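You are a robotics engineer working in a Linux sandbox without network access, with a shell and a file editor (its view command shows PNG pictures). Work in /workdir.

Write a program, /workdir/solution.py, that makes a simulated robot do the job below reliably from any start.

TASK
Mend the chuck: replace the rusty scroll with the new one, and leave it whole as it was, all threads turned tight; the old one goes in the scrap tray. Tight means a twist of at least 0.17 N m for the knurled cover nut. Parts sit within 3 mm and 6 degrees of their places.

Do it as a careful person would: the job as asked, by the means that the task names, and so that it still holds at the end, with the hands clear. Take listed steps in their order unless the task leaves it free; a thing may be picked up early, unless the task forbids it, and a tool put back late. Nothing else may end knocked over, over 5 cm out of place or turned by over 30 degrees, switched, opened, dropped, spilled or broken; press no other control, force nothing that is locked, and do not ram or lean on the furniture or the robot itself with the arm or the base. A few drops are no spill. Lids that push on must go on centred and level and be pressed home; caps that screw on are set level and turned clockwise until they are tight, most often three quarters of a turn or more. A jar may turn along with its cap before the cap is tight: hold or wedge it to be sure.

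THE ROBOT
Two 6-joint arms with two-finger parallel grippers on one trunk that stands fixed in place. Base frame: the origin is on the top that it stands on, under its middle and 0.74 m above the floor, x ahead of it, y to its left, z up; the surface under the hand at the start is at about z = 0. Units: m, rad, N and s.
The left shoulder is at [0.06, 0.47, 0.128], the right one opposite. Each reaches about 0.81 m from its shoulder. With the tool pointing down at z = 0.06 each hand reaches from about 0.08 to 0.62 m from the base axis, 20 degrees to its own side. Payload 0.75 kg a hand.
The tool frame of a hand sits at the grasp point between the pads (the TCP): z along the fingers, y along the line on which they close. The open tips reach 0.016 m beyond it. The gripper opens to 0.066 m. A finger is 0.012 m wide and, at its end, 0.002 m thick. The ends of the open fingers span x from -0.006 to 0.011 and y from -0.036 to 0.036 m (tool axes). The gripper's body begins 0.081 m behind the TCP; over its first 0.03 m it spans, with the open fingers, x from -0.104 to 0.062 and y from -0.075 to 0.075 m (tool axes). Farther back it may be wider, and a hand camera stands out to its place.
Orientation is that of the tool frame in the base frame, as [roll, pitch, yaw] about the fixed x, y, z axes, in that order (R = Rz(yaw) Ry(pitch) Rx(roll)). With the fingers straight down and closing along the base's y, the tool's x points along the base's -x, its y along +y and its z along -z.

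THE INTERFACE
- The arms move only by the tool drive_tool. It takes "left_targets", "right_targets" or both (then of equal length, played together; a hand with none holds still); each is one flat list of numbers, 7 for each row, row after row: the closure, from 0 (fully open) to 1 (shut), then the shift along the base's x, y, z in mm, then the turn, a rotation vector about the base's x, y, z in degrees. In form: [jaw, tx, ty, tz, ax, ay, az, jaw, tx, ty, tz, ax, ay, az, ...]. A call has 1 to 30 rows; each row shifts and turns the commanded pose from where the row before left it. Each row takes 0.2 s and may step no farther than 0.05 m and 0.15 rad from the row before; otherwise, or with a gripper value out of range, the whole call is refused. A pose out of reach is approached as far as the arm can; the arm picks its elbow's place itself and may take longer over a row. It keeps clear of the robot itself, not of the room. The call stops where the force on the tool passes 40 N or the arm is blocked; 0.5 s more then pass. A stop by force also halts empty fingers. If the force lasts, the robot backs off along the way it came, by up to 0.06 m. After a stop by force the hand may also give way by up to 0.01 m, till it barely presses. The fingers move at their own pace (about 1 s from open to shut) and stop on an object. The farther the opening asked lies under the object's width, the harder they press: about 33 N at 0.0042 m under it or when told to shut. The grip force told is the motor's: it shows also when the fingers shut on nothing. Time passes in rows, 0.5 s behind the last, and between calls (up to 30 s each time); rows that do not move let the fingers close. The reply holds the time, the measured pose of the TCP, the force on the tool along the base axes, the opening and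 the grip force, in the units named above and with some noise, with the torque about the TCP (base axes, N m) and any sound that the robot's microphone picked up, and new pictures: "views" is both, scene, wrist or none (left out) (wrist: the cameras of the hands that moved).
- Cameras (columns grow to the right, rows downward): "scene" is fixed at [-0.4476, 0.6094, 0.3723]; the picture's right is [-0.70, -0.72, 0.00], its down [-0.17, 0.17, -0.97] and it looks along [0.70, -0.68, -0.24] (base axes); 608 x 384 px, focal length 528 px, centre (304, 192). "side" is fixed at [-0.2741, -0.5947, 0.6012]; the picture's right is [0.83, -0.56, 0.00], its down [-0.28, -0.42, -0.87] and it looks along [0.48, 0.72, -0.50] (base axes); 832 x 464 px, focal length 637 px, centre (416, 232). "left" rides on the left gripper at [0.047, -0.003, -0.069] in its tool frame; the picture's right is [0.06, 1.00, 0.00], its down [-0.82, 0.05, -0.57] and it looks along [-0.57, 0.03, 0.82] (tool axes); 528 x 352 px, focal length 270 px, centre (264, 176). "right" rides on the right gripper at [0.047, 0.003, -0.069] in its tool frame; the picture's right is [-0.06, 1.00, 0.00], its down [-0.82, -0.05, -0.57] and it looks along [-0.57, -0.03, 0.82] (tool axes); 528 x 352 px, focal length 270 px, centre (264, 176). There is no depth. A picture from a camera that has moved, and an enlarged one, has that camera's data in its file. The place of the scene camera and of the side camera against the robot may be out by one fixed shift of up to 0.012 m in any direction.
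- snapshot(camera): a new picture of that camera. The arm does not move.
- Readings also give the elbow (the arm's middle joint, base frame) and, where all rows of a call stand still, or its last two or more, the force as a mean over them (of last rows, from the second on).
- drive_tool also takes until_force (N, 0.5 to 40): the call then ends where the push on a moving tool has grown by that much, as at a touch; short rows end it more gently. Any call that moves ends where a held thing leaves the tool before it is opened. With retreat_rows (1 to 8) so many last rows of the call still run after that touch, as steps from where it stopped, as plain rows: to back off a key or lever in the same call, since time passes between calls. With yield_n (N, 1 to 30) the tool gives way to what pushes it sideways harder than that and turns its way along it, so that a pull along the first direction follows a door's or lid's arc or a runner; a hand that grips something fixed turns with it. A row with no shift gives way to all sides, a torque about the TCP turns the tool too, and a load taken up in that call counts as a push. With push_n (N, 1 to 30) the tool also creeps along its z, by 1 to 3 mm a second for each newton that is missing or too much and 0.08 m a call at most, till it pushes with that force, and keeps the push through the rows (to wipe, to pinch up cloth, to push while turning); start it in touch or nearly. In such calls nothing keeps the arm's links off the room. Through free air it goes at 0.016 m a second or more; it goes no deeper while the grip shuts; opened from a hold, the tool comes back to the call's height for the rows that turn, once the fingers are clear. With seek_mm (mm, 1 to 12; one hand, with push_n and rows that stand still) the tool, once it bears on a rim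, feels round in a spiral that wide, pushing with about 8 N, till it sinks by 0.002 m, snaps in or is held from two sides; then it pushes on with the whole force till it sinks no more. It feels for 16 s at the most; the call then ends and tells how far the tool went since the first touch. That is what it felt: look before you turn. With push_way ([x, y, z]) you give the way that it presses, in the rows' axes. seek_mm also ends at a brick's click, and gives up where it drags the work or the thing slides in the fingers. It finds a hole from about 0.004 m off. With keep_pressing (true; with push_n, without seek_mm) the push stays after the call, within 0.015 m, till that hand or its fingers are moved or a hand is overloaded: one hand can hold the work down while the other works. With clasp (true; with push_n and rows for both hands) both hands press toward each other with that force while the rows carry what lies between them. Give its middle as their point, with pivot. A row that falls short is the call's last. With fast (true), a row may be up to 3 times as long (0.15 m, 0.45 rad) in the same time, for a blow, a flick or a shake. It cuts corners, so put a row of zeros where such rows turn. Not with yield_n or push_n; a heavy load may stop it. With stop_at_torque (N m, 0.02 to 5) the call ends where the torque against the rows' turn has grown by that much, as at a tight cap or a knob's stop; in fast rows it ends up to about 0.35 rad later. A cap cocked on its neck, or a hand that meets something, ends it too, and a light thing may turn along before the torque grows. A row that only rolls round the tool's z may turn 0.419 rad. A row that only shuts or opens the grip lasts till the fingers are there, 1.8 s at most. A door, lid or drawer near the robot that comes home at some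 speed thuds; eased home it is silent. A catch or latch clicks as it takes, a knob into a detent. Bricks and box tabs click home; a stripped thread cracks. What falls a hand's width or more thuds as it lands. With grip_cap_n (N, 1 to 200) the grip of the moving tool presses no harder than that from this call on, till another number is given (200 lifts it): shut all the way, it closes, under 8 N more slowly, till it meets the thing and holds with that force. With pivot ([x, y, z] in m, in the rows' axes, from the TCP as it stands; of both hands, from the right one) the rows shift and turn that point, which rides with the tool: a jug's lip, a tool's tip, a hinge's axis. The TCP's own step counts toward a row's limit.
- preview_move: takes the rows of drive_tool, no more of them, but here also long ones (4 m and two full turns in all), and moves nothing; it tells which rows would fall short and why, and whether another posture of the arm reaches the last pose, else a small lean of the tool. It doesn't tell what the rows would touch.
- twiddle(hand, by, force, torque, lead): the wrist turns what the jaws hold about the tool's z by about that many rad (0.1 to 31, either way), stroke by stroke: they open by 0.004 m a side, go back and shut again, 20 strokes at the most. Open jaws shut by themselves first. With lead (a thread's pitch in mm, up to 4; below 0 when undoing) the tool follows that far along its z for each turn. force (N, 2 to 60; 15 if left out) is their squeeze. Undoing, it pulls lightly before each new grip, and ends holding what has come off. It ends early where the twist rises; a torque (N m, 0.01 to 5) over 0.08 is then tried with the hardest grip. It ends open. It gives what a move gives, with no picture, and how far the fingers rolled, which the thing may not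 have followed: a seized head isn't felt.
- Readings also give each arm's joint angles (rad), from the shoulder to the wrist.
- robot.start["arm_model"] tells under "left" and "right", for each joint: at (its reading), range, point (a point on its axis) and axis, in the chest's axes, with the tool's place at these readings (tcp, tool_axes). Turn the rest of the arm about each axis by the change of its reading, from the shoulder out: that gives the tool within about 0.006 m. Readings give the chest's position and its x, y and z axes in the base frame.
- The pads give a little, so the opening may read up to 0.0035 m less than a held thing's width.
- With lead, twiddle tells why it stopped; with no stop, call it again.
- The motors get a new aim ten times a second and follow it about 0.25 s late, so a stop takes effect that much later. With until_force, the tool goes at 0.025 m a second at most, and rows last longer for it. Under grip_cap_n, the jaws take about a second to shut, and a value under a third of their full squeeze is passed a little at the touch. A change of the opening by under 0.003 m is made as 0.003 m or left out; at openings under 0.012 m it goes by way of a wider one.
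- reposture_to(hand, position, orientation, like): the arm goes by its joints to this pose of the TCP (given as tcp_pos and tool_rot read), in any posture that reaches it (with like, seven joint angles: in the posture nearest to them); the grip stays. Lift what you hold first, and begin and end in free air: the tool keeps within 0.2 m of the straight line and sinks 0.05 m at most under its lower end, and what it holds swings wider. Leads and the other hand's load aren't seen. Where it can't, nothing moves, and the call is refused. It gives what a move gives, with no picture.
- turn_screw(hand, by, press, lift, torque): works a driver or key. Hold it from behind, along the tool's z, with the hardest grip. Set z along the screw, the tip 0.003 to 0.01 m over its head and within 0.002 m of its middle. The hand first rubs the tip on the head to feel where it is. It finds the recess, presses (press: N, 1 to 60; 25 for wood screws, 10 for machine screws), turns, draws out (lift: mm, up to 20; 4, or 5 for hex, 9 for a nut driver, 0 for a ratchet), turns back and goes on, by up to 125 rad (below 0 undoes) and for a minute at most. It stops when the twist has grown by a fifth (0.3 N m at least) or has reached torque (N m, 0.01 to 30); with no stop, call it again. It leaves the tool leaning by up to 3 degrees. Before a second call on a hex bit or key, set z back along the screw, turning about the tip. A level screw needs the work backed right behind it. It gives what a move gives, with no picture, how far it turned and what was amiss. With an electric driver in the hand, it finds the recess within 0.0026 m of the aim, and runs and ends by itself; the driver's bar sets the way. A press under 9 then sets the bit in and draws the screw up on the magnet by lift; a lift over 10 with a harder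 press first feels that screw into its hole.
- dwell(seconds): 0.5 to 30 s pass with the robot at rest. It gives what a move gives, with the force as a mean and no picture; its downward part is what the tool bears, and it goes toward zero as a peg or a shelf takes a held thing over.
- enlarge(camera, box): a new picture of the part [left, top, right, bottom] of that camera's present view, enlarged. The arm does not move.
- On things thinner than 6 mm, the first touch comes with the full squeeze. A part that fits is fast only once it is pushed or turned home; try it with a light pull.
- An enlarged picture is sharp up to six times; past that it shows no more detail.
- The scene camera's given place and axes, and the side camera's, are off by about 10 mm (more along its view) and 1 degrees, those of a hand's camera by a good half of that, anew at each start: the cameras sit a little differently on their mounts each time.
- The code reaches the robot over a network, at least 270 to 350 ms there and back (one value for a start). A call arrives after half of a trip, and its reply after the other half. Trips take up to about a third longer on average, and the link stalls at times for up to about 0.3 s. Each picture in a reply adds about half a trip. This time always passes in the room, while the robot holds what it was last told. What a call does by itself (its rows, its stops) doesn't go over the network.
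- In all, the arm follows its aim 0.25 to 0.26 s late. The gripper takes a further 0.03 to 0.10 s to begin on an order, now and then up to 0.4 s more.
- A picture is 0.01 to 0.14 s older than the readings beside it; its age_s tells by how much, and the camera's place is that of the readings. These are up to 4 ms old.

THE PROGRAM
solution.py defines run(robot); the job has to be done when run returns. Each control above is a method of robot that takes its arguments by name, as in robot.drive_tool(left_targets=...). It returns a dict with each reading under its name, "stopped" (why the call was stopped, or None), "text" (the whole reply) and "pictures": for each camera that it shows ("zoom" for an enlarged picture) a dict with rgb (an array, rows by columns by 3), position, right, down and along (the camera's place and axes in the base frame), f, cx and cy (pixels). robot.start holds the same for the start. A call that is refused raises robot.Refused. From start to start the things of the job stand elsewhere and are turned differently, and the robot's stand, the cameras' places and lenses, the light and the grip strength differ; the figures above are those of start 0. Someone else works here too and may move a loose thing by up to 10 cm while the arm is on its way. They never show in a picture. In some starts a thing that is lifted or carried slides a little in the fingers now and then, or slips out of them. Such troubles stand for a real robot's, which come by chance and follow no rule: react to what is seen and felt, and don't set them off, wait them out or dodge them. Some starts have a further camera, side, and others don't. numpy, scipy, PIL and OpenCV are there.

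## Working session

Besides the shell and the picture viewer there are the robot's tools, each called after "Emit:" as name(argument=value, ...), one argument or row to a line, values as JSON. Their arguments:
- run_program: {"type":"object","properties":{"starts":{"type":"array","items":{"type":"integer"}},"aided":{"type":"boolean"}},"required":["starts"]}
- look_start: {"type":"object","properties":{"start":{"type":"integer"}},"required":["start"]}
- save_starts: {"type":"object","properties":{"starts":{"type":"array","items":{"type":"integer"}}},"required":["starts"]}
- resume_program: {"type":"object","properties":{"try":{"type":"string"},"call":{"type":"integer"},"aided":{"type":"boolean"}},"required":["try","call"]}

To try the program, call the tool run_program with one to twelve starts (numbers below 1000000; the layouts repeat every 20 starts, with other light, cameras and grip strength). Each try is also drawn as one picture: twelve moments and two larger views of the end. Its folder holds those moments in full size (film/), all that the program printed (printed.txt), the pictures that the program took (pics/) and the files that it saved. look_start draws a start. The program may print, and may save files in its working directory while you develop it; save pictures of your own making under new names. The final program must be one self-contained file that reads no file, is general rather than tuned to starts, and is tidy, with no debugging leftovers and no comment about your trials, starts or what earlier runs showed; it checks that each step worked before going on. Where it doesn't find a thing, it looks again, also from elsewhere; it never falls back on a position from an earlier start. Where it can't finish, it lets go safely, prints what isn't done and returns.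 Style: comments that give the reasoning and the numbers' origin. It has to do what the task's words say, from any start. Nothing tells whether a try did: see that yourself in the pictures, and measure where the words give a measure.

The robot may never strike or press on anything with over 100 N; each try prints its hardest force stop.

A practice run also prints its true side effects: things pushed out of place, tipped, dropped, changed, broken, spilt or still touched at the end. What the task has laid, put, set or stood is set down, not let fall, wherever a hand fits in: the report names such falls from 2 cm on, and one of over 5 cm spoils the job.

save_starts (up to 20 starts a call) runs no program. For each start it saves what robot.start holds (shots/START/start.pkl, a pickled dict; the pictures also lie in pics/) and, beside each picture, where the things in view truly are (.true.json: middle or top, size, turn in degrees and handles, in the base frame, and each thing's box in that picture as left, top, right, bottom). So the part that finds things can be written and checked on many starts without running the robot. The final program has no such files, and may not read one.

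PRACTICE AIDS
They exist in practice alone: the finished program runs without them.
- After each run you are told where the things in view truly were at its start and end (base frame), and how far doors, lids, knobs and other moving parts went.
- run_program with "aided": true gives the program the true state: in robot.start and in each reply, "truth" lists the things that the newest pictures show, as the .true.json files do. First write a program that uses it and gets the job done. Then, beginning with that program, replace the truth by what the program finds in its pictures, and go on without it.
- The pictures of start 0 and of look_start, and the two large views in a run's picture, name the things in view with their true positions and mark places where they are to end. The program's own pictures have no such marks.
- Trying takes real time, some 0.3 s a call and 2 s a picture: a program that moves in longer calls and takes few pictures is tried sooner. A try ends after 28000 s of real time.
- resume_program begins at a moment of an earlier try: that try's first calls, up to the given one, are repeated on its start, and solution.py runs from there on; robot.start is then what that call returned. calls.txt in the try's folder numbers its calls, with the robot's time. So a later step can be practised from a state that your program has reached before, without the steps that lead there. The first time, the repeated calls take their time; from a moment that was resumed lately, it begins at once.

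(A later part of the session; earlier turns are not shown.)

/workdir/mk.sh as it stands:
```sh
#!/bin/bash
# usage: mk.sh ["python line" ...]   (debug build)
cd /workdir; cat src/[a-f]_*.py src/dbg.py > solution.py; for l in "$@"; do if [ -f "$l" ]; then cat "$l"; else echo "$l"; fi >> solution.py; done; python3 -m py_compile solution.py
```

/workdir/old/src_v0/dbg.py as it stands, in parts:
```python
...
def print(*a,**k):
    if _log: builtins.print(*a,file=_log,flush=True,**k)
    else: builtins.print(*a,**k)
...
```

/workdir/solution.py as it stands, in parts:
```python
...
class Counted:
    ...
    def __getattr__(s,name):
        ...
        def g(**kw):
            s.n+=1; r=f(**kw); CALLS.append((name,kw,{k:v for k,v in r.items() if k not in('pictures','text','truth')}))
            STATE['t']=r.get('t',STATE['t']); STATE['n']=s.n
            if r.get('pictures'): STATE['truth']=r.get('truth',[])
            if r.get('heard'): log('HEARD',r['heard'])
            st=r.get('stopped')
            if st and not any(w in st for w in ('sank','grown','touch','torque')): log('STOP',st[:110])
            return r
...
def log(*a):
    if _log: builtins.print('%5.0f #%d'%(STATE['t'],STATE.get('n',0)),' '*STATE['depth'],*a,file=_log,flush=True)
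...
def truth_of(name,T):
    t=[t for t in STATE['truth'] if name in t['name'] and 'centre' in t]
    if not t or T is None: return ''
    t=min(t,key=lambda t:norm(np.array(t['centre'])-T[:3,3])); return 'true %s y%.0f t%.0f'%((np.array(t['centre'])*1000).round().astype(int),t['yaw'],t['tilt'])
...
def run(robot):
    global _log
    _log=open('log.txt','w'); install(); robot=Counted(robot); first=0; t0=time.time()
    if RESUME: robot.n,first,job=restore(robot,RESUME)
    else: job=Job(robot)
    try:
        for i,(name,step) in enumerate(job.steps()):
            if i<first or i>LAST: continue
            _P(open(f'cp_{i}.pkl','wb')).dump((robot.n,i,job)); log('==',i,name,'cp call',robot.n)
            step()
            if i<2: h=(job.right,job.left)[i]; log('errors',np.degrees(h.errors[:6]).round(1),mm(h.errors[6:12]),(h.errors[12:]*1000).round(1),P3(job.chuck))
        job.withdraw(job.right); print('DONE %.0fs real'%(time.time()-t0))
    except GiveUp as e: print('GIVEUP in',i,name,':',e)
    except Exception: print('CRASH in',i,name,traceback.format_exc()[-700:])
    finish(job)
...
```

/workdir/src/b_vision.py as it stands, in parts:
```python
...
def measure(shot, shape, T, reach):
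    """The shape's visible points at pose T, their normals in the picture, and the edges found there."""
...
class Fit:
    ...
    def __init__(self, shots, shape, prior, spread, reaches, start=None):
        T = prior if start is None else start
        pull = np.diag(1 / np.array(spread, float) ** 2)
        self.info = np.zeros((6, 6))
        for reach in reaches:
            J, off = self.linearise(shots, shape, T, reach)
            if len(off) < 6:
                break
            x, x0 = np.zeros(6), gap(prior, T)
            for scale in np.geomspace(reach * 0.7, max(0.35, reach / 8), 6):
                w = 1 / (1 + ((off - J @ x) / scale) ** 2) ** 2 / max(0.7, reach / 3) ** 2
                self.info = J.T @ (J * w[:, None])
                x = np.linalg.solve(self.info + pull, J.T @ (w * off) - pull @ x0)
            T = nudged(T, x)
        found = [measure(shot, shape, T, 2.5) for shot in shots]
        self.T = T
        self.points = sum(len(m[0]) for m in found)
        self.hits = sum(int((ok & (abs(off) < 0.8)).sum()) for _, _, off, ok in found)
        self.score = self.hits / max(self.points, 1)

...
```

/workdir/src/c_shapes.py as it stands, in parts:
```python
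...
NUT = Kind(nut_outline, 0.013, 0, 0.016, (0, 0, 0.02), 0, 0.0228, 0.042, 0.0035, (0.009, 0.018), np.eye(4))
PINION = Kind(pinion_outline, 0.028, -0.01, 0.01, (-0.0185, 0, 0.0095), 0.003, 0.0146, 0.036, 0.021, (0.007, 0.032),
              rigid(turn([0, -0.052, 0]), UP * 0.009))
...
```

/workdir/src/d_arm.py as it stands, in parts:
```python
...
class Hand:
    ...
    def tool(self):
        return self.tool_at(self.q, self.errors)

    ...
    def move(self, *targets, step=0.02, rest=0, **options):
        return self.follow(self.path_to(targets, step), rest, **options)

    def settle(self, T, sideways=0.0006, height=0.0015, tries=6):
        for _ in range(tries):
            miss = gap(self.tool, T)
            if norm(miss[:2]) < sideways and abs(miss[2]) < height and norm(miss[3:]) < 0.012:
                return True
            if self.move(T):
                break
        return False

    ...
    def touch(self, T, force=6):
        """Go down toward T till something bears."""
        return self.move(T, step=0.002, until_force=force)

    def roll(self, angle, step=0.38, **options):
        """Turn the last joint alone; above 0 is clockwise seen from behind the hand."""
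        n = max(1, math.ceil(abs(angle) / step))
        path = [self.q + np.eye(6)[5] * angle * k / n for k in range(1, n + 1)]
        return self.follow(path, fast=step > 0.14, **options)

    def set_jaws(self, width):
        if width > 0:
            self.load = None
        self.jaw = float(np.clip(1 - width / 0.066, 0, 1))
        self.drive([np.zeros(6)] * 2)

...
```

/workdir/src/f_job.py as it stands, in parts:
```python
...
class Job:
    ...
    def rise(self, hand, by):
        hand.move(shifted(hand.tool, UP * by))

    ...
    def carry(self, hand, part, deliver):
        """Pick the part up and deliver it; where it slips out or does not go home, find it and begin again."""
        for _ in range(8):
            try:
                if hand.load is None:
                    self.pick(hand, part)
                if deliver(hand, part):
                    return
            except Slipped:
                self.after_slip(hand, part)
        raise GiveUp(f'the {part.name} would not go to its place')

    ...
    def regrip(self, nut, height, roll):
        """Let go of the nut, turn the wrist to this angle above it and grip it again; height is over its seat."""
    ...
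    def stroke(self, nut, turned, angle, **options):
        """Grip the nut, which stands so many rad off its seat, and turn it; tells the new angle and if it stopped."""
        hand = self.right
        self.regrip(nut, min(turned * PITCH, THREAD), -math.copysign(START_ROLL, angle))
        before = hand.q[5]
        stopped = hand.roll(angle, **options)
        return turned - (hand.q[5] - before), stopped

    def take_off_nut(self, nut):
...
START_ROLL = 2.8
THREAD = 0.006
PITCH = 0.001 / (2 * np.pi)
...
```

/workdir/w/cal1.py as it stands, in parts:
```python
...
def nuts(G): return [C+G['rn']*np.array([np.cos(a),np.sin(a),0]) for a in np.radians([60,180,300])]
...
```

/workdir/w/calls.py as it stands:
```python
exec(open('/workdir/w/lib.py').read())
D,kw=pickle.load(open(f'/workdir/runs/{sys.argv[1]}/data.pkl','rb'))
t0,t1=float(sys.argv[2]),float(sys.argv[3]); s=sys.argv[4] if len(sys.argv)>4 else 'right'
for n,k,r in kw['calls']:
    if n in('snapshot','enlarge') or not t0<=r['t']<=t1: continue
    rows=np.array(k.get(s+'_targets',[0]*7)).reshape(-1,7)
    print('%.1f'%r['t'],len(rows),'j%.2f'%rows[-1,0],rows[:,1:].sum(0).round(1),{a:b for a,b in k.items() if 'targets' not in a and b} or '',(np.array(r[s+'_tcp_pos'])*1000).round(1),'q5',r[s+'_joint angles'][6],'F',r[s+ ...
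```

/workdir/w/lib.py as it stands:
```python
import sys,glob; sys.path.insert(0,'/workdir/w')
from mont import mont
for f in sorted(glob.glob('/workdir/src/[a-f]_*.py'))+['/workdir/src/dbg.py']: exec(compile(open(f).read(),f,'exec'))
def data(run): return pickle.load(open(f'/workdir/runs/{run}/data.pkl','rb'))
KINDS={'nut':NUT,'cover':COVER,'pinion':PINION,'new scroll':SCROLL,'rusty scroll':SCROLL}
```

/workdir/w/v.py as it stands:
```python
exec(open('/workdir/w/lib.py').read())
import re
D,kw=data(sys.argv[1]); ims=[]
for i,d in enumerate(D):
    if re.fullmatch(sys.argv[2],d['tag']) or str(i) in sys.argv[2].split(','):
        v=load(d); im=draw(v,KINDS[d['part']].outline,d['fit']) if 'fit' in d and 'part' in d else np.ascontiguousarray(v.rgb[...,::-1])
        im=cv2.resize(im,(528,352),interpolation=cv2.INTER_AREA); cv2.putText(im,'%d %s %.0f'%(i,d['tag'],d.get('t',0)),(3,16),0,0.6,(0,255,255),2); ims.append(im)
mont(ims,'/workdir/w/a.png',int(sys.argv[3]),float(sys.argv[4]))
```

View /workdir/w/a.png

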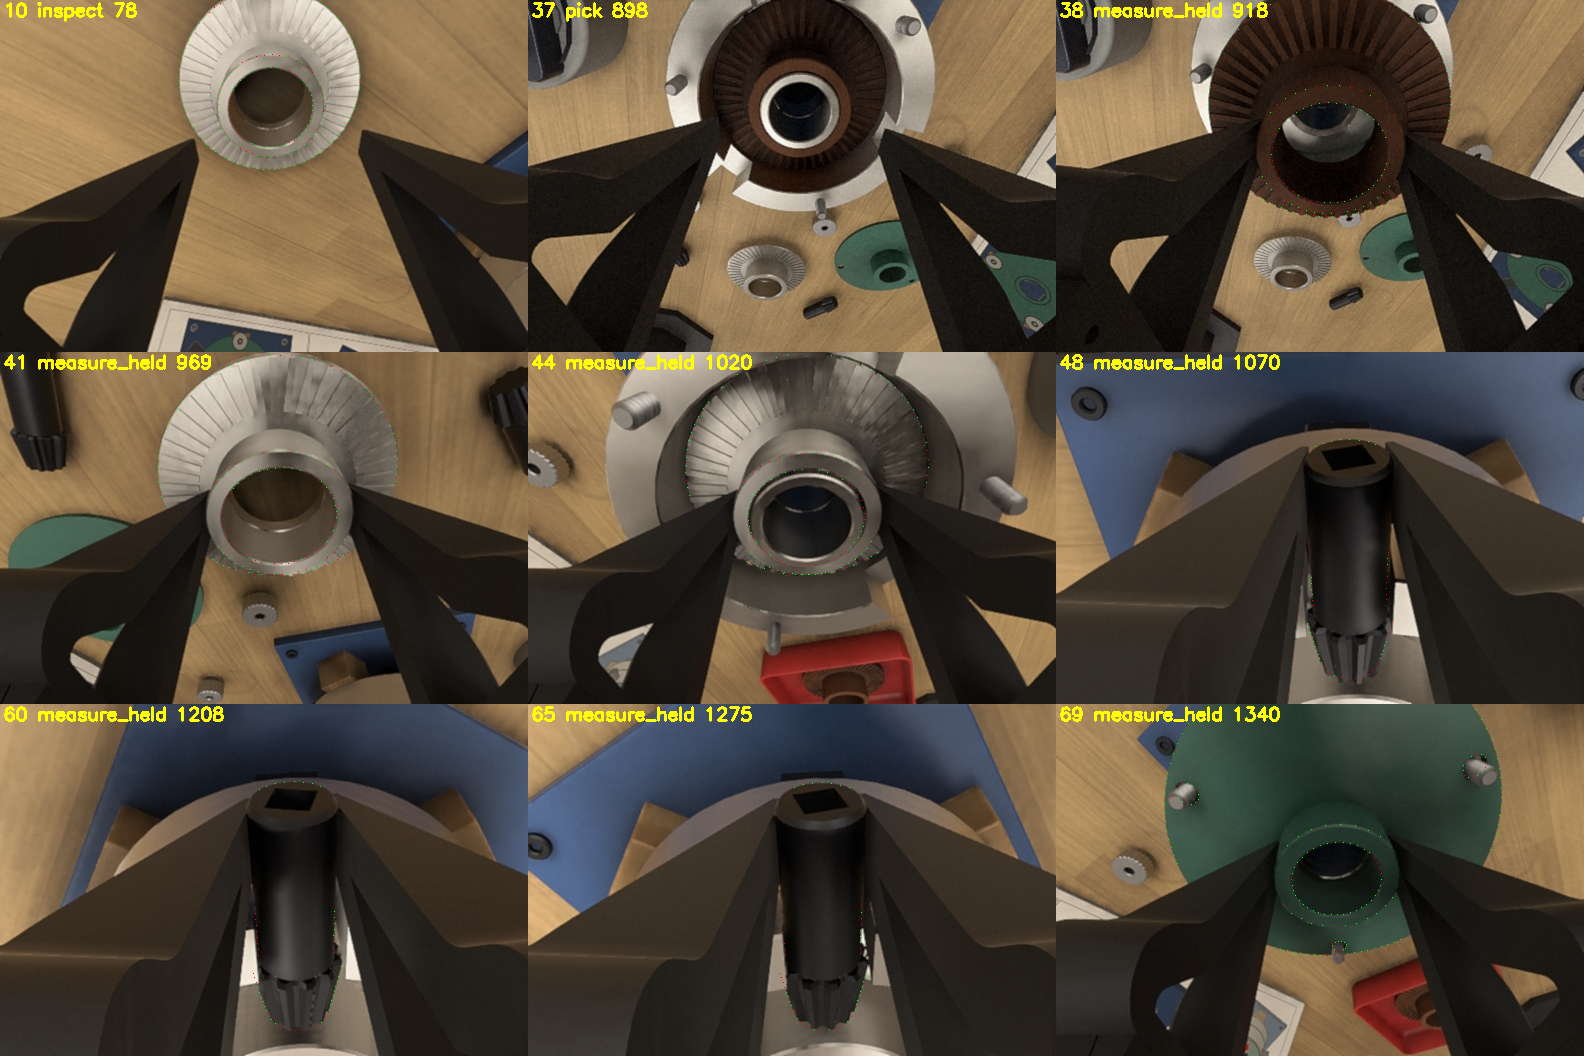

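```bash
cd /workdir && python3 - <<'E'
import re
def sub(f,a,b,n=1):
    s=open(f).read(); assert s.count(a)>=1,(f,a); open(f,'w').write(s.replace(a,b,n))
sub('src/b_vision.py','''        found = [measure(shot, shape, T, 2.5) for shot in shots]
        self.T = T
        self.points = sum(len(m[0]) for m in found)
        self.hits = sum(int((ok & (abs(off) < 0.8)).sum()) for _, _, off, ok in found)
''','''        self.T, self.points, self.hits = T, 0, 0
        for shot in shots:
            zoom = max(1, round(shot.f / 270))
            _, _, off, ok = measure(shot, shape, T, 2.5 * zoom)
            self.points += len(off)
            self.hits += int((ok & (abs(off) < 0.8 * zoom)).sum())
''')
sub('src/c_shapes.py','(-0.0185, 0, 0.0095)','(-0.0185, 0, 0.0113)')
sub('src/d_arm.py','''            if self.move(T):
                break
''','''            if self.force[2] > 11 or self.move(T):
                break
''')
sub('src/d_arm.py','''        return self.move(T, step=0.002, until_force=force)
''','''        for _ in range(8):
            before = self.tool[2, 3]
            if not self.move(T, step=0.002, until_force=force) or before - self.tool[2, 3] < 0.001:
                return
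''')
sub('src/dbg.py',"('sank','grown','touch','torque')","('sank','grown','touch','torque','as much as was asked')")
sub('src/dbg.py',"print('DONE %.0fs real'%(time.time()-t0))","print('DONE %.0fs real, %.0f cpu'%(time.time()-t0,time.process_time()))")
E
cat > w/x_tight.py <<'E'
def nut_truth(job,nut):
    job.right.robot.snapshot(camera='right'); return truth_of('nut',nut.seat)
def put_on_nut(self, nut):
    hand = self.right
    self.carry(hand, nut, self.enter)
    hand.load, nut.pose = None, nut.seat
    before = hand.q[5]
    hand.roll(START_ROLL - before, stop_at_torque=0.12)
    turned = THREAD / PITCH - (hand.q[5] - before)
    log('first',turned,nut_truth(self,nut))
    for _ in range(10):
        step = 0.38 if turned > 2 * START_ROLL + 1 else 0.13
        turned, stopped = self.stroke(nut, turned, 2 * START_ROLL, step=step, stop_at_torque=0.12)
        log('  Tz',hand.torque[2],'turned %.0f'%np.degrees(turned),nut_truth(self,nut))
        if stopped: break
    for k in range(2):
        self.regrip(nut,0,0); log('regrip',hand.torque[2],nut_truth(self,nut)); q0=hand.q[5]
        for i in range(9):
            hand.roll(0.05,rest=2)
            log('   step %.0f'%np.degrees(hand.q[5]-q0),hand.torque[2],hand.force,hand.width,nut_truth(self,nut))
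    hand.set_jaws(NUT.opening); self.rise(hand,0.035); log('end',nut_truth(self,nut))
Job.put_on_nut=put_on_nut
def steps(self):
    return [('survey',self.survey),('off',lambda:self.take_off_nut(self.nuts[2])),('on',lambda:self.put_on_nut(self.nuts[2]))]
Job.steps=steps
E
./mk.sh w/x_tight.py
```

```text
(no output)
```

Emit:
run_program(
  starts=[12,5,4],
  aided=true,
)

```text
start 12: the program ran to its end; ended at 86 s after 35 calls; force stops 0; side effects: none; picture: runs/028_start12/film.png
truly, at the start (base frame, m): new scroll middle [0.16, -0.34, 0.016], turned 170.0 degrees; green back cover middle [0.12, -0.1, 0.1], turned -90.0 degrees; bevel pinion middle [0.176, -0.1, 0.077], turned 89.0 degrees; bevel pinion middle [0.092, -0.051, 0.077], turned -150.0 degrees; bevel pinion middle [0.092, -0.149, 0.077], turned 151.0 degrees; knurled cover nut middle [0.148, -0.148, 0.1], turned -90.0 degrees; knurled cover nut middle [0.148, -0.052, 0.1], turned -90.0 degrees; knurled cover nut middle [0.064, -0.1, 0.1], turned -90.0 degrees; scrap top [0.15, 0.18, 0.004], turned -90.0 degrees; lid middle [0.5, -0.66, 0.153], turned -90.0 degrees; leaflet middle [0.351, -0.187, 0.133], turned -96.0 degrees; box of nitrile gloves middle [0.48, 0.38, 0.033], turned -85.0 degrees; penetrating oil can middle [0.5, -0.66, 0.081], turned -90.0 degrees
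truly, at the end (base frame, m): new scroll middle [0.16, -0.34, 0.016], turned 170.0 degrees; green back cover middle [0.12, -0.1, 0.1], turned -90.0 degrees; bevel pinion middle [0.176, -0.1, 0.077], turned 89.0 degrees; bevel pinion middle [0.092, -0.051, 0.077], turned -150.0 degrees; bevel pinion middle [0.092, -0.149, 0.077], turned 151.0 degrees; knurled cover nut middle [0.148, -0.148, 0.1], turned -90.0 degrees; knurled cover nut middle [0.148, -0.052, 0.1], turned -90.0 degrees; knurled cover nut middle [0.064, -0.1, 0.1], turned -90.0 degrees; scrap top [0.15, 0.18, 0.004], turned -90.0 degrees; box of nitrile gloves middle [0.48, 0.38, 0.033], turned -85.0 degrees; scrap tray middle [0.15, 0.18, 0.016], turned -90.0 degrees
GIVEUP in 0 survey : the right arm is held up on its way

start 5: the program ran to its end; ended at 576 s after 319 calls; force stops 0; side effects: none; picture: runs/028_start5/film.png
truly, at the start (base frame, m): new scroll middle [0.256, -0.43, 0.016], turned -180.0 degrees; green back cover middle [0.17, -0.1, 0.1], turned -90.0 degrees; bevel pinion middle [0.226, -0.1, 0.077], turned 89.0 degrees; bevel pinion middle [0.142, -0.051, 0.077], turned -150.0 degrees; bevel pinion middle [0.142, -0.149, 0.077], turned 151.0 degrees; knurled cover nut middle [0.198, -0.148, 0.1], turned -90.0 degrees; knurled cover nut middle [0.198, -0.052, 0.1], turned -90.0 degrees; knurled cover nut middle [0.115, -0.1, 0.1], turned -90.0 degrees; scrap top [0.2, 0.18, 0.004], turned -90.0 degrees; box of nitrile gloves middle [0.53, 0.38, 0.033], turned -85.0 degrees; leaflet middle [0.449, -0.125, 0.133], turned -87.0 degrees; lid middle [0.55, -0.66, 0.153], turned -90.0 degrees; scrap tray middle [0.2, 0.18, 0.016], turned -90.0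 degrees
truly, at the end (base frame, m): new scroll middle [0.256, -0.43, 0.016], turned -180.0 degrees; green back cover middle [0.17, -0.1, 0.1], turned -90.0 degrees; bevel pinion middle [0.226, -0.1, 0.077], turned 89.0 degrees; bevel pinion middle [0.142, -0.051, 0.077], turned -150.0 degrees; bevel pinion middle [0.142, -0.149, 0.077], turned 151.0 degrees; knurled cover nut middle [0.198, -0.148, 0.1], turned -104.0 degrees; knurled cover nut middle [0.198, -0.052, 0.1], turned -90.0 degrees; knurled cover nut middle [0.115, -0.1, 0.1], turned -90.0 degrees; scrap top [0.2, 0.18, 0.004], turned -90.0 degrees; scrap tray middle [0.2, 0.18, 0.016], turned -90.0 degrees; leaflet middle [0.449, -0.125, 0.133], turned -87.0 degrees; box of nitrile gloves middle [0.53, 0.38, 0.033], turned -85.0 degrees; lid middle [0.55, -0.66, 0.153], turned -90.0 degrees
DONE 541s real, 32 cpu

start 4: the program ran to its end; ended at 526 s after 298 calls; force stops 0; side effects: none; picture: runs/028_start4/film.png
truly, at the start (base frame, m): new scroll middle [0.233, -0.188, 0.016], turned 141.0 degrees; green back cover middle [0.17, -0.05, 0.1], turned -90.0 degrees; bevel pinion middle [0.226, -0.05, 0.077], turned 89.0 degrees; bevel pinion middle [0.142, -0.001, 0.077], turned -150.0 degrees; bevel pinion middle [0.142, -0.099, 0.077], turned 151.0 degrees; knurled cover nut middle [0.198, -0.098, 0.1], turned -90.0 degrees; knurled cover nut middle [0.198, -0.002, 0.1], turned -90.0 degrees; knurled cover nut middle [0.114, -0.05, 0.1], turned -90.0 degrees; scrap top [0.2, 0.23, 0.004], turned -90.0 degrees; leaflet middle [0.459, -0.068, 0.133], turned -80.0 degrees; scrap tray middle [0.2, 0.23, 0.016], turned -90.0 degrees; lid middle [0.55, -0.61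, 0.153], turned -90.0 degrees; box of nitrile gloves middle [0.53, 0.43, 0.033], turned -85.0 degrees
truly, at the end (base frame, m): new scroll middle [0.233, -0.188, 0.016], turned 141.0 degrees; green back cover middle [0.17, -0.05, 0.1], turned -90.0 degrees; bevel pinion middle [0.226, -0.05, 0.077], turned 89.0 degrees; bevel pinion middle [0.142, -0.001, 0.077], turned -150.0 degrees; bevel pinion middle [0.142, -0.099, 0.077], turned 151.0 degrees; knurled cover nut middle [0.198, -0.098, 0.1], turned 172.0 degrees; knurled cover nut middle [0.198, -0.002, 0.1], turned -90.0 degrees; knurled cover nut middle [0.114, -0.05, 0.1], turned -90.0 degrees; scrap top [0.2, 0.23, 0.004], turned -90.0 degrees; scrap tray middle [0.2, 0.23, 0.016], turned -90.0 degrees; box of nitrile gloves middle [0.53, 0.43, 0.033], turned -85.0 degrees; lid middle [0.55, -0.61, 0.153], turned -90.0 degrees; leaflet middle [0.459, -0.068, 0.133], turned -80.0 degrees; penetrating oil can middle [0.55, -0.61, 0.081], turned -90.0 degrees
DONE 500s real, 23 cpu
```

```bash
cd /workdir; ls runs | tail -3; for d in $(ls -d runs/* | tail -3); do echo $d; grep -n -A70 '== 2' $d/log.txt | cut -d- -f2- | cut -c1-130; done
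```

```text
028_start12
028_start4
028_start5
runs/028_start12
runs/028_start4
24:  271 #138  == 2 on cp call 138
  279 #141  inspect nut ok pic13 s0.83/104 [143.8 -200.3 -0.6 y-61 t0.1] true [ 140 -202    8] y-40 t0 d[ 0.3 -0.2 -0.6]
  293 #153   measure_held pic14 s0.71/75 rel [ 0.6  0.1 16.9] -0.1 [142.7 -200.7 22.6 y-61 t0.3] true [ 140 -203   30] y-41 t0
  305 #156   measure_held pic15 s0.66/73 rel [ 0.7  0.1 16.3] 1.1 [201.4 -98.6 128.5 y179 t1.4] true [ 196 -100  136] y-161 t1
  316 #163   touch None e[-0.4  0.3  6.4] Fz -2.1
  316 #164   measure_held pic16 s0.63/73 rel [ 0.2  0.1 16.8] 2.9 [202.6 -96.7 97.9 y180 t1.6] true [198 -98 106] y-160 t0
  316 #164  enter ok
  322 #166  first 32.133409401378024 true [198 -98 105] y-120 t0
  341 #177    Tz 0.1 turned 1521 true [198 -98 104] y-80 t0
  362 #188    Tz 0.08 turned 1200 true [198 -98 103] y-37 t0
  381 #199    Tz 0.11 turned 880 true [198 -98 102] y3 t0
  401 #210    Tz 0.09 turned 560 true [198 -98 102] y41 t0
  420 #221    Tz 0.05 turned 239 true [198 -98 101] y80 t0
  450 #233  stroke 5.6->-0.38 STOP Tz -0.29 e[-0.8  0.3 19.1] F[-0. -2.  0.]
  450 #234    Tz -0.29 turned -22 true [198 -98 100] y-179 t0
  467 #248  regrip 0.02 true [198 -98 100] y-179 t0
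  469 #250     step 2 0.26 [1.7  1.32 0.07] 0.0227 true [198 -98 100] y-179 t0
  471 #252     step 5 0.28 [2.89 3.53 0.01] 0.0227 true [198 -98 100] y-180 t0
  473 #254     step 8 0.17 [1.98 2.7  0.09] 0.0227 true [198 -98 100] y-180 t0
  475 #256     step 11 0.26 [2.24 3.06 0.01] 0.0227 true [198 -98 100] y180 t0
  478 #258     step 14 0.29 [ 0.92  0.31 -0.07] 0.0227 true [198 -98 100] y179 t0
  480 #260     step 17 0.35 [0.74 0.46 0.01] 0.0227 true [198 -98 100] y178 t0
  482 #262     step 19 0.38 [1.09 0.34 0.05] 0.0228 true [198 -98 100] y177 t0
  484 #264     step 22 0.4 [-0.55 -2.93 -0.02] 0.0228 true [198 -98 100] y176 t0
  486 #266     step 26 0.38 [ 1.24  0.84 -0.27] 0.0228 true [198 -98 100] y175 t0
  498 #276  regrip -0.09 true [198 -98 100] y175 t0
  500 #278     step 2 0.29 [-1.11 -3.95  1.33] 0.0225 true [198 -98 100] y175 t0
  502 #280     step 5 0.27 [1.68 2.08 3.86] 0.0225 true [198 -98 100] y174 t0
  504 #282     step 8 0.34 [0.39 1.67 2.29] 0.0227 true [198 -98 100] y174 t0
  506 #284     step 11 0.26 [ 0.35 -0.83  2.24] 0.0225 true [198 -98 100] y174 t0
  508 #286     step 14 0.19 [0.52 0.52 4.45] 0.0227 true [198 -98 100] y174 t0
  510 #288     step 17 0.3 [0.67 1.28 6.19] 0.0227 true [198 -98 100] y173 t0
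  512 #290     step 20 0.32 [-0.84 -2.45  2.98] 0.0227 true [198 -98 100] y173 t0
  514 #292     step 23 0.43 [0.76 0.93 5.68] 0.0228 true [198 -98 100] y173 t0
  517 #294     step 25 0.42 [-0.33 -1.45  3.97] 0.0228 true [198 -98 100] y172 t0
  520 #297  end true [198 -98 100] y172 t0
  525 #298  DONE 500s real, 23 cpu
runs/028_start5
29:  326 #152  == 2 on cp call 152
  332 #155  inspect nut ok pic17 s0.80/104 [240.9 -238.6 -2.3 y60 t0.1] true [ 241 -236    8] y80 t0 d[ 0.2 -0.9 -2.3]
  346 #167   measure_held pic18 s0.61/75 rel [ 0.1  0.  16.9] -1.5 [239.5 -239.5 22.5 y59 t1.8] true [ 240 -236   31] y80 t0
  355 #170   measure_held pic19 s0.68/75 rel [-0.2  0.1 17. ] -0.8 [198.3 -151.9 129.5 y-100 t0.5] true [ 197 -150  138] y-79 t1
  371 #182   touch None e[0.4 1.  6.1] Fz 1.9
  371 #183   measure_held pic20 s0.61/76 rel [-1.  -0.  17.6] 0.0 [198.8 -150.4 97.5 y-101 t0.5] true [ 198 -148  106] y-79 t0
  371 #183  enter ok
  378 #185  first 32.1105690794224 true [ 198 -148  105] y-38 t0
  399 #197    Tz 0.16 turned 1519 true [ 198 -148  104] y3 t0
  418 #208    Tz 0.14 turned 1199 true [ 198 -148  103] y42 t0
  438 #220    Tz 0.12 turned 878 true [ 198 -148  102] y82 t0
  456 #231    Tz 0.06 turned 558 true [ 198 -148  102] y120 t0
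  477 #242    Tz 0.12 turned 237 true [ 198 -148  101] y161 t0
  504 #254  stroke 5.6->-0.43 STOP Tz -0.37 e[ 0.6  0.5 18.3] F[0. 2. 0.]
  504 #255    Tz -0.37 turned -25 true [ 198 -148  100] y-95 t0
  520 #269  regrip 0.01 true [ 198 -148  100] y-94 t0
  522 #271     step 2 0.3 [0.08 0.77 0.01] 0.0224 true [ 198 -148  100] y-96 t0
  524 #273     step 5 0.3 [ 0.1   0.03 -0.95] 0.0224 true [ 198 -148  100] y-98 t0
  526 #275     step 8 0.28 [ 0.11 -0.81 -0.42] 0.0228 true [ 198 -148  100] y-98 t0
  528 #277     step 11 0.23 [ 0.07 -0.03 -1.48] 0.0228 true [ 198 -148  100] y-99 t0
  530 #279     step 14 0.2 [-0.19 -1.64 -1.79] 0.0224 true [ 198 -148  100] y-99 t0
  532 #281     step 16 0.18 [ 0.11  0.69 -1.48] 0.0228 true [ 198 -148  100] y-99 t0
  534 #283     step 19 0.25 [-1.17 -3.28 -2.62] 0.0228 true [ 198 -148  100] y-99 t0
  536 #285     step 22 0.36 [-1.29 -3.45 -2.76] 0.0228 true [ 198 -148  100] y-100 t0
  538 #287     step 25 0.38 [-1.5  -3.41 -0.41] 0.0228 true [ 198 -148  100] y-101 t0
  550 #297  regrip -0.16 true [ 198 -148  100] y-101 t0
  552 #299     step 2 0.34 [0.83 0.5  4.27] 0.0228 true [ 198 -148  100] y-102 t0
  554 #301     step 5 0.36 [0.79 1.24 4.72] 0.0228 true [ 198 -148  100] y-102 t0
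  556 #303     step 7 0.36 [0.86 1.03 4.81] 0.0224 true [ 198 -148  100] y-103 t0
  558 #305     step 11 0.31 [1.68 1.72 4.89] 0.0224 true [ 198 -148  100] y-103 t0
  560 #307     step 14 0.31 [1.39 1.64 4.52] 0.0224 true [ 198 -148  100] y-103 t0
  562 #309     step 17 0.3 [0.71 1.43 4.85] 0.0224 true [ 198 -148  100] y-103 t0
  564 #311     step 20 0.24 [0.72 1.32 3.77] 0.0228 true [ 198 -148  100] y-104 t0
  566 #313     step 23 0.27 [ 0.41 -0.23  2.94] 0.0228 true [ 198 -148  100] y-104 t0
  568 #315     step 26 0.41 [0.73 0.74 2.97] 0.0228 true [ 198 -148  100] y-104 t0
  572 #318  end true [ 198 -148  100] y-104 t0
  576 #319  DONE 541s real, 32 cpu
```

```bash
cd /workdir && cat runs/028_start12/log.txt | cut -c1-150; python3 w/calls.py 028_start12 60 90 | cut -c1-250; python3 w/v.py 028_start12 '.*' 4 0.75
```

```text
    0 #0  == 0 survey cp call 0
    9 #4  sight_fingers right n1 pic-1 s0.99/148
   11 #6   add_sighting right pic0 s0.90/229 was [ 0.   0.  -0.8  1.  -0.3  0. ]
   21 #9  sight_fingers right n2 pic0 s0.94/136
   23 #11  sight_chuck FAIL pic1 s0.96/124
   29 #14  sight_fingers right n3 pic1 s1.00/148
   32 #16  sight_chuck FAIL pic2 s0.23/155
   40 #18   add_sighting right pic3 s0.90/261 was [-2.1 -3.   4.3  0.6 -0.3  0. ]
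   46 #20   add_sighting right pic4 s0.86/162 was [-1.3  1.1 -0.2  0.3  0.8 -0.1]
   56 #23   add_sighting right pic5 s0.85/228 was [ 1.   1.2 -0.   0.3 -0.4 -0.1]
   61 #25   add_sighting right pic6 s0.94/219 was [ 0.8 -1.2  0.2 -0.  -0.3 -0.2]
   66 #27   add_sighting right pic7 s0.93/235 was [ 2.  -0.3  0.  -0.  -0.5 -0.2]
   71 #29   add_sighting right pic8 s0.90/221 was [ 0.6 -0.3 -0.2  0.  -0.2 -0. ]
   74 #31   add_sighting right pic9 s0.92/191 was [ 1.2 -0.1  0.1 -0.  -0.4 -0.2]
   86 #35  GIVEUP in 0 survey : the right arm is held up on its way
61.3 13 j0.00 [ 21.3 -28.8  -8.3   0.9  -3.2  69.7]  [ 100.  -122.6  208. ] q5 0.227 F [-0.4, 6.9, 1.5] Tz -0.05 w 0.066 0.0  
66.3 15 j0.00 [40.3 12.4 -5.2 -0.6 -3.3 79.8]  [ 140.  -111.   206.6] q5 -1.272 F [-1.4, -2.7, 0.6] Tz -0.07 w 0.066 0.0  
70.8 12 j0.00 [-27.6 -13.9 -21.4 -12.3  -3.7 -59.9]  [ 116.3 -125.6  187.8] q5 -0.155 F [-0.3, 0.5, 2.0] Tz 0.05 w 0.066 0.0  
74.2 6 j0.00 [  9.3   1.4 -19.1  12.1   0.9  19.6]  [ 122.3 -123.5  164.2] q5 -0.525 F [0.6, 4.9, 1.9] Tz 0.04 w 0.066 0.1  
77.4 2 j0.05 [0. 0. 0. 0. 0. 0.]  [ 122.3 -124.   164.2] q5 -0.532 F [-1.5, 0.4, -1.8] Tz -0.07 w 0.063 0.0  
83.7 30 j0.05 [-277.4   19.   167.8   -0.8    1.8  -26.2]  [ -72.4 -109.   332.5] q5 0.304 F [3.2, -6.9, -5.4] Tz 0.08 w 0.063 0.0  
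84.9 1 j0.05 [0. 0. 0. 0. 0. 0.]  [ -72.5 -109.1  332.8] q5 0.304 F [2.6, -5.8, -3.0] Tz 0.1 w 0.063 0.0  
86.3 8 j0.05 [-79.5   4.9   0.1  -0.1   0.6  -9.2]  [ -74.6 -108.3  332.2] q5 0.309 F [0.2, 2.5, 1.4] Tz 0.08 w 0.063 0.1  
```

View /workdir/w/a.png

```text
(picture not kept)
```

```bash
cd /workdir && for d in runs/028_start4 runs/028_start5; do echo $d; head -30 $d/log.txt | cut -c1-150; done
```

```text
runs/028_start4
    0 #0  == 0 survey cp call 0
   10 #4  sight_fingers right n1 pic-1 s0.93/148
   12 #6   add_sighting right pic0 s0.94/252 was [ 0.   0.  -3.3 -1.7 -1.4 -0. ]
   23 #9  sight_fingers right n2 pic0 s1.00/144
   27 #11   add_sighting right pic1 s0.95/205 was [-0.9 -0.9 -0.5  0.   0.4  0.1]
   33 #14  sight_fingers right n3 pic1 s1.00/148
   36 #16  sight_chuck FAIL pic2 s0.00/0
   43 #18   add_sighting right pic3 s0.92/262 was [-3.4 -0.9 -5.3 -0.7  0.   0.1]
   48 #20   add_sighting right pic4 s0.95/190 was [-1.6  1.4  1.2  0.3  0.5  0.1]
   58 #23   add_sighting right pic5 s0.87/222 was [-1.5  1.   0.1  0.1  0.2  0.4]
   63 #25   add_sighting right pic6 s0.92/220 was [-0.4  1.2  0.3  0.3  0.3  0.1]
   68 #27   add_sighting right pic7 s0.91/238 was [-1.2  0.7 -0.2  0.3  0.5  0.1]
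   73 #29   add_sighting right pic8 s0.94/224 was [-0.5  0.5  0.6  0.2  0.3  0.2]
   77 #31   add_sighting right pic9 s0.89/194 was [-0.7  0.5  0.1  0.2  0.4  0.2]
   87 #34  inspect new scroll ok pic10 s0.85/170 [236.5 -187.9 -0.5 y-0 t0.5] true [ 233 -188   16] y141 t0 d[-2.5 -1.1 -0.5]
   87 #34  errors [-1.2  0.6  0.2  2.1 -1.5 -0.9] [ 1.8 -0.8 -0.8 -0.1 -0.1  0.2] [-2.9  0.4  4. ] [176.1 -48.4 -0.0 y-1 t0.0]
   87 #34  == 1 off cp call 34
  111 #47  stroke -0.5->0.50  Tz -0.05 e[-0.4  0.  17.9] F[2. 6. 2.]
  252 #127   measure_held pic11 s0.69/75 rel [ 0.1 -0.1 18.7] 1.8 [203.0 -96.4 124.3 y-1 t1.7] true [198 -98 133] y19 t0
  252 #127  free_spot [144.0 -200.0 0.0 y-61 t0.0]
  258 #129   measure_held pic12 s0.61/75 rel [ 0.1 -0.1 18.8] 0.9 [145.1 -196.4 29.4 y-60 t1.0] true [ 142 -199   36] y-41 t2
  268 #136   touch None e[-0.5 -0.2 10.4] Fz 0.5
  271 #138  errors [0. 0. 0. 0. 0. 0.] [0. 0. 0. 0. 0. 0.] [0. 0. 0.] [176.1 -48.4 -0.0 y-1 t0.0]
  271 #138  == 2 on cp call 138
  279 #141  inspect nut ok pic13 s0.83/104 [143.8 -200.3 -0.6 y-61 t0.1] true [ 140 -202    8] y-40 t0 d[ 0.3 -0.2 -0.6]
  293 #153   measure_held pic14 s0.71/75 rel [ 0.6  0.1 16.9] -0.1 [142.7 -200.7 22.6 y-61 t0.3] true [ 140 -203   30] y-41 t0
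  305 #156   measure_held pic15 s0.66/73 rel [ 0.7  0.1 16.3] 1.1 [201.4 -98.6 128.5 y179 t1.4] true [ 196 -100  136] y-161 t1
  316 #163   touch None e[-0.4  0.3  6.4] Fz -2.1
  316 #164   measure_held pic16 s0.63/73 rel [ 0.2  0.1 16.8] 2.9 [202.6 -96.7 97.9 y180 t1.6] true [198 -98 106] y-160 t0
  316 #164  enter ok
runs/028_start5
    0 #0  == 0 survey cp call 0
    8 #4  sight_fingers right n1 pic-1 s0.93/148
   10 #6   add_sighting right pic0 s0.89/254 was [ 0.   0.   3.9  1.9  1.3 -0. ]
   20 #9  sight_fingers right n2 pic0 s0.98/133
   22 #11   add_sighting right pic1 s0.94/179 was [-1.4 -1.1 -0.1 -0.2  0.3  0. ]
   29 #14  sight_fingers right n3 pic1 s1.00/148
   31 #16  sight_chuck FAIL pic2 s0.00/0
   39 #18   add_sighting right pic3 s0.89/261 was [ 2.3  2.8 -1.   0.1  0.2  0.1]
   44 #20   add_sighting right pic4 s0.93/215 was [-0.2  0.7  0.6  0.2  0.1  0. ]
   54 #23   add_sighting right pic5 s0.85/220 was [-1.2 -0.8  0.4  0.1 -0.2  0.2]
   59 #25   add_sighting right pic6 s0.94/220 was [ 0.1  0.4  0.2  0.2 -0.1  0.1]
   64 #27   add_sighting right pic7 s0.90/235 was [ 0.2  0.5 -0.3  0.2 -0.  -0.1]
   69 #29   add_sighting right pic8 s0.94/231 was [-0.   0.2  0.1  0.2  0.   0.1]
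   72 #31   add_sighting right pic9 s0.89/195 was [-0.2  0.6  0.2  0.1  0.1  0. ]
   84 #35  inspect new scroll FAIL pic10 s0.14/150 [-115.5 -121.1 0.0 y0 t0.0] true [ 256 -430   16] y-180 t0 d
  102 #39  inspect new scroll FAIL pic11 s0.27/60 [384.9 47.4 0.0 y0 t0.0] true [ 256 -430   16] y-180 t0 d
  117 #43  inspect new scroll FAIL pic12 s0.17/161 [-102.1 -181.8 0.0 y0 t0.0] true [ 256 -430   16] y-180 t0 d
  117 #43  inspect new scroll FAIL pic12 s0.18/106 [-74.2 223.9 0.0 y0 t0.0] true [ 256 -430   16] y-180 t0 d
  134 #47  inspect new scroll FAIL pic13 s0.21/161 [374.0 -184.6 0.0 y-0 t0.0] true [ 256 -430   16] y-180 t0 d
  146 #51  inspect new scroll ok pic14 s0.87/163 [253.6 -433.7 -0.3 y0 t0.0] true [ 256 -430   16] y-180 t0 d[ 0.1  0.2 -0.3]
  146 #51  errors [-0.2  0.5 -0.4 -2.   1.3 -0.8] [-2.6 -3.3  5.6  0.1  0.2  0.3] [-0.3  0.9  0.2] [171.9 -102.7 0.0 y-1 t0.0]
  146 #51  == 1 off cp call 51
  170 #63  stroke -0.5->0.49  Tz -0.09 e[ 0.3  0.5 18.9] F[1. 3. 6.]
  301 #140   measure_held pic15 s0.59/76 rel [ 1.1 -0.  20.5] -0.0 [198.9 -150.6 123.3 y-1 t0.2] true [ 198 -148  132] y20 t0
  301 #140  free_spot [240.0 -240.0 0.0 y59 t0.0]
  313 #143   measure_held pic16 s0.52/75 rel [ 1.4 -0.  20.3] -0.7 [242.9 -239.2 30.0 y59 t1.2] true [ 243 -237   38] y80 t1
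  323 #150   touch None e[0.6 2.2 8.6] Fz 1.1
  326 #152  errors [0. 0. 0. 0. 0. 0.] [0. 0. 0. 0. 0. 0.] [0. 0. 0.] [171.9 -102.7 0.0 y-1 t0.0]
  326 #152  == 2 on cp call 152
  332 #155  inspect nut ok pic17 s0.80/104 [240.9 -238.6 -2.3 y60 t0.1] true [ 241 -236    8] y80 t0 d[ 0.2 -0.9 -2.3]
```

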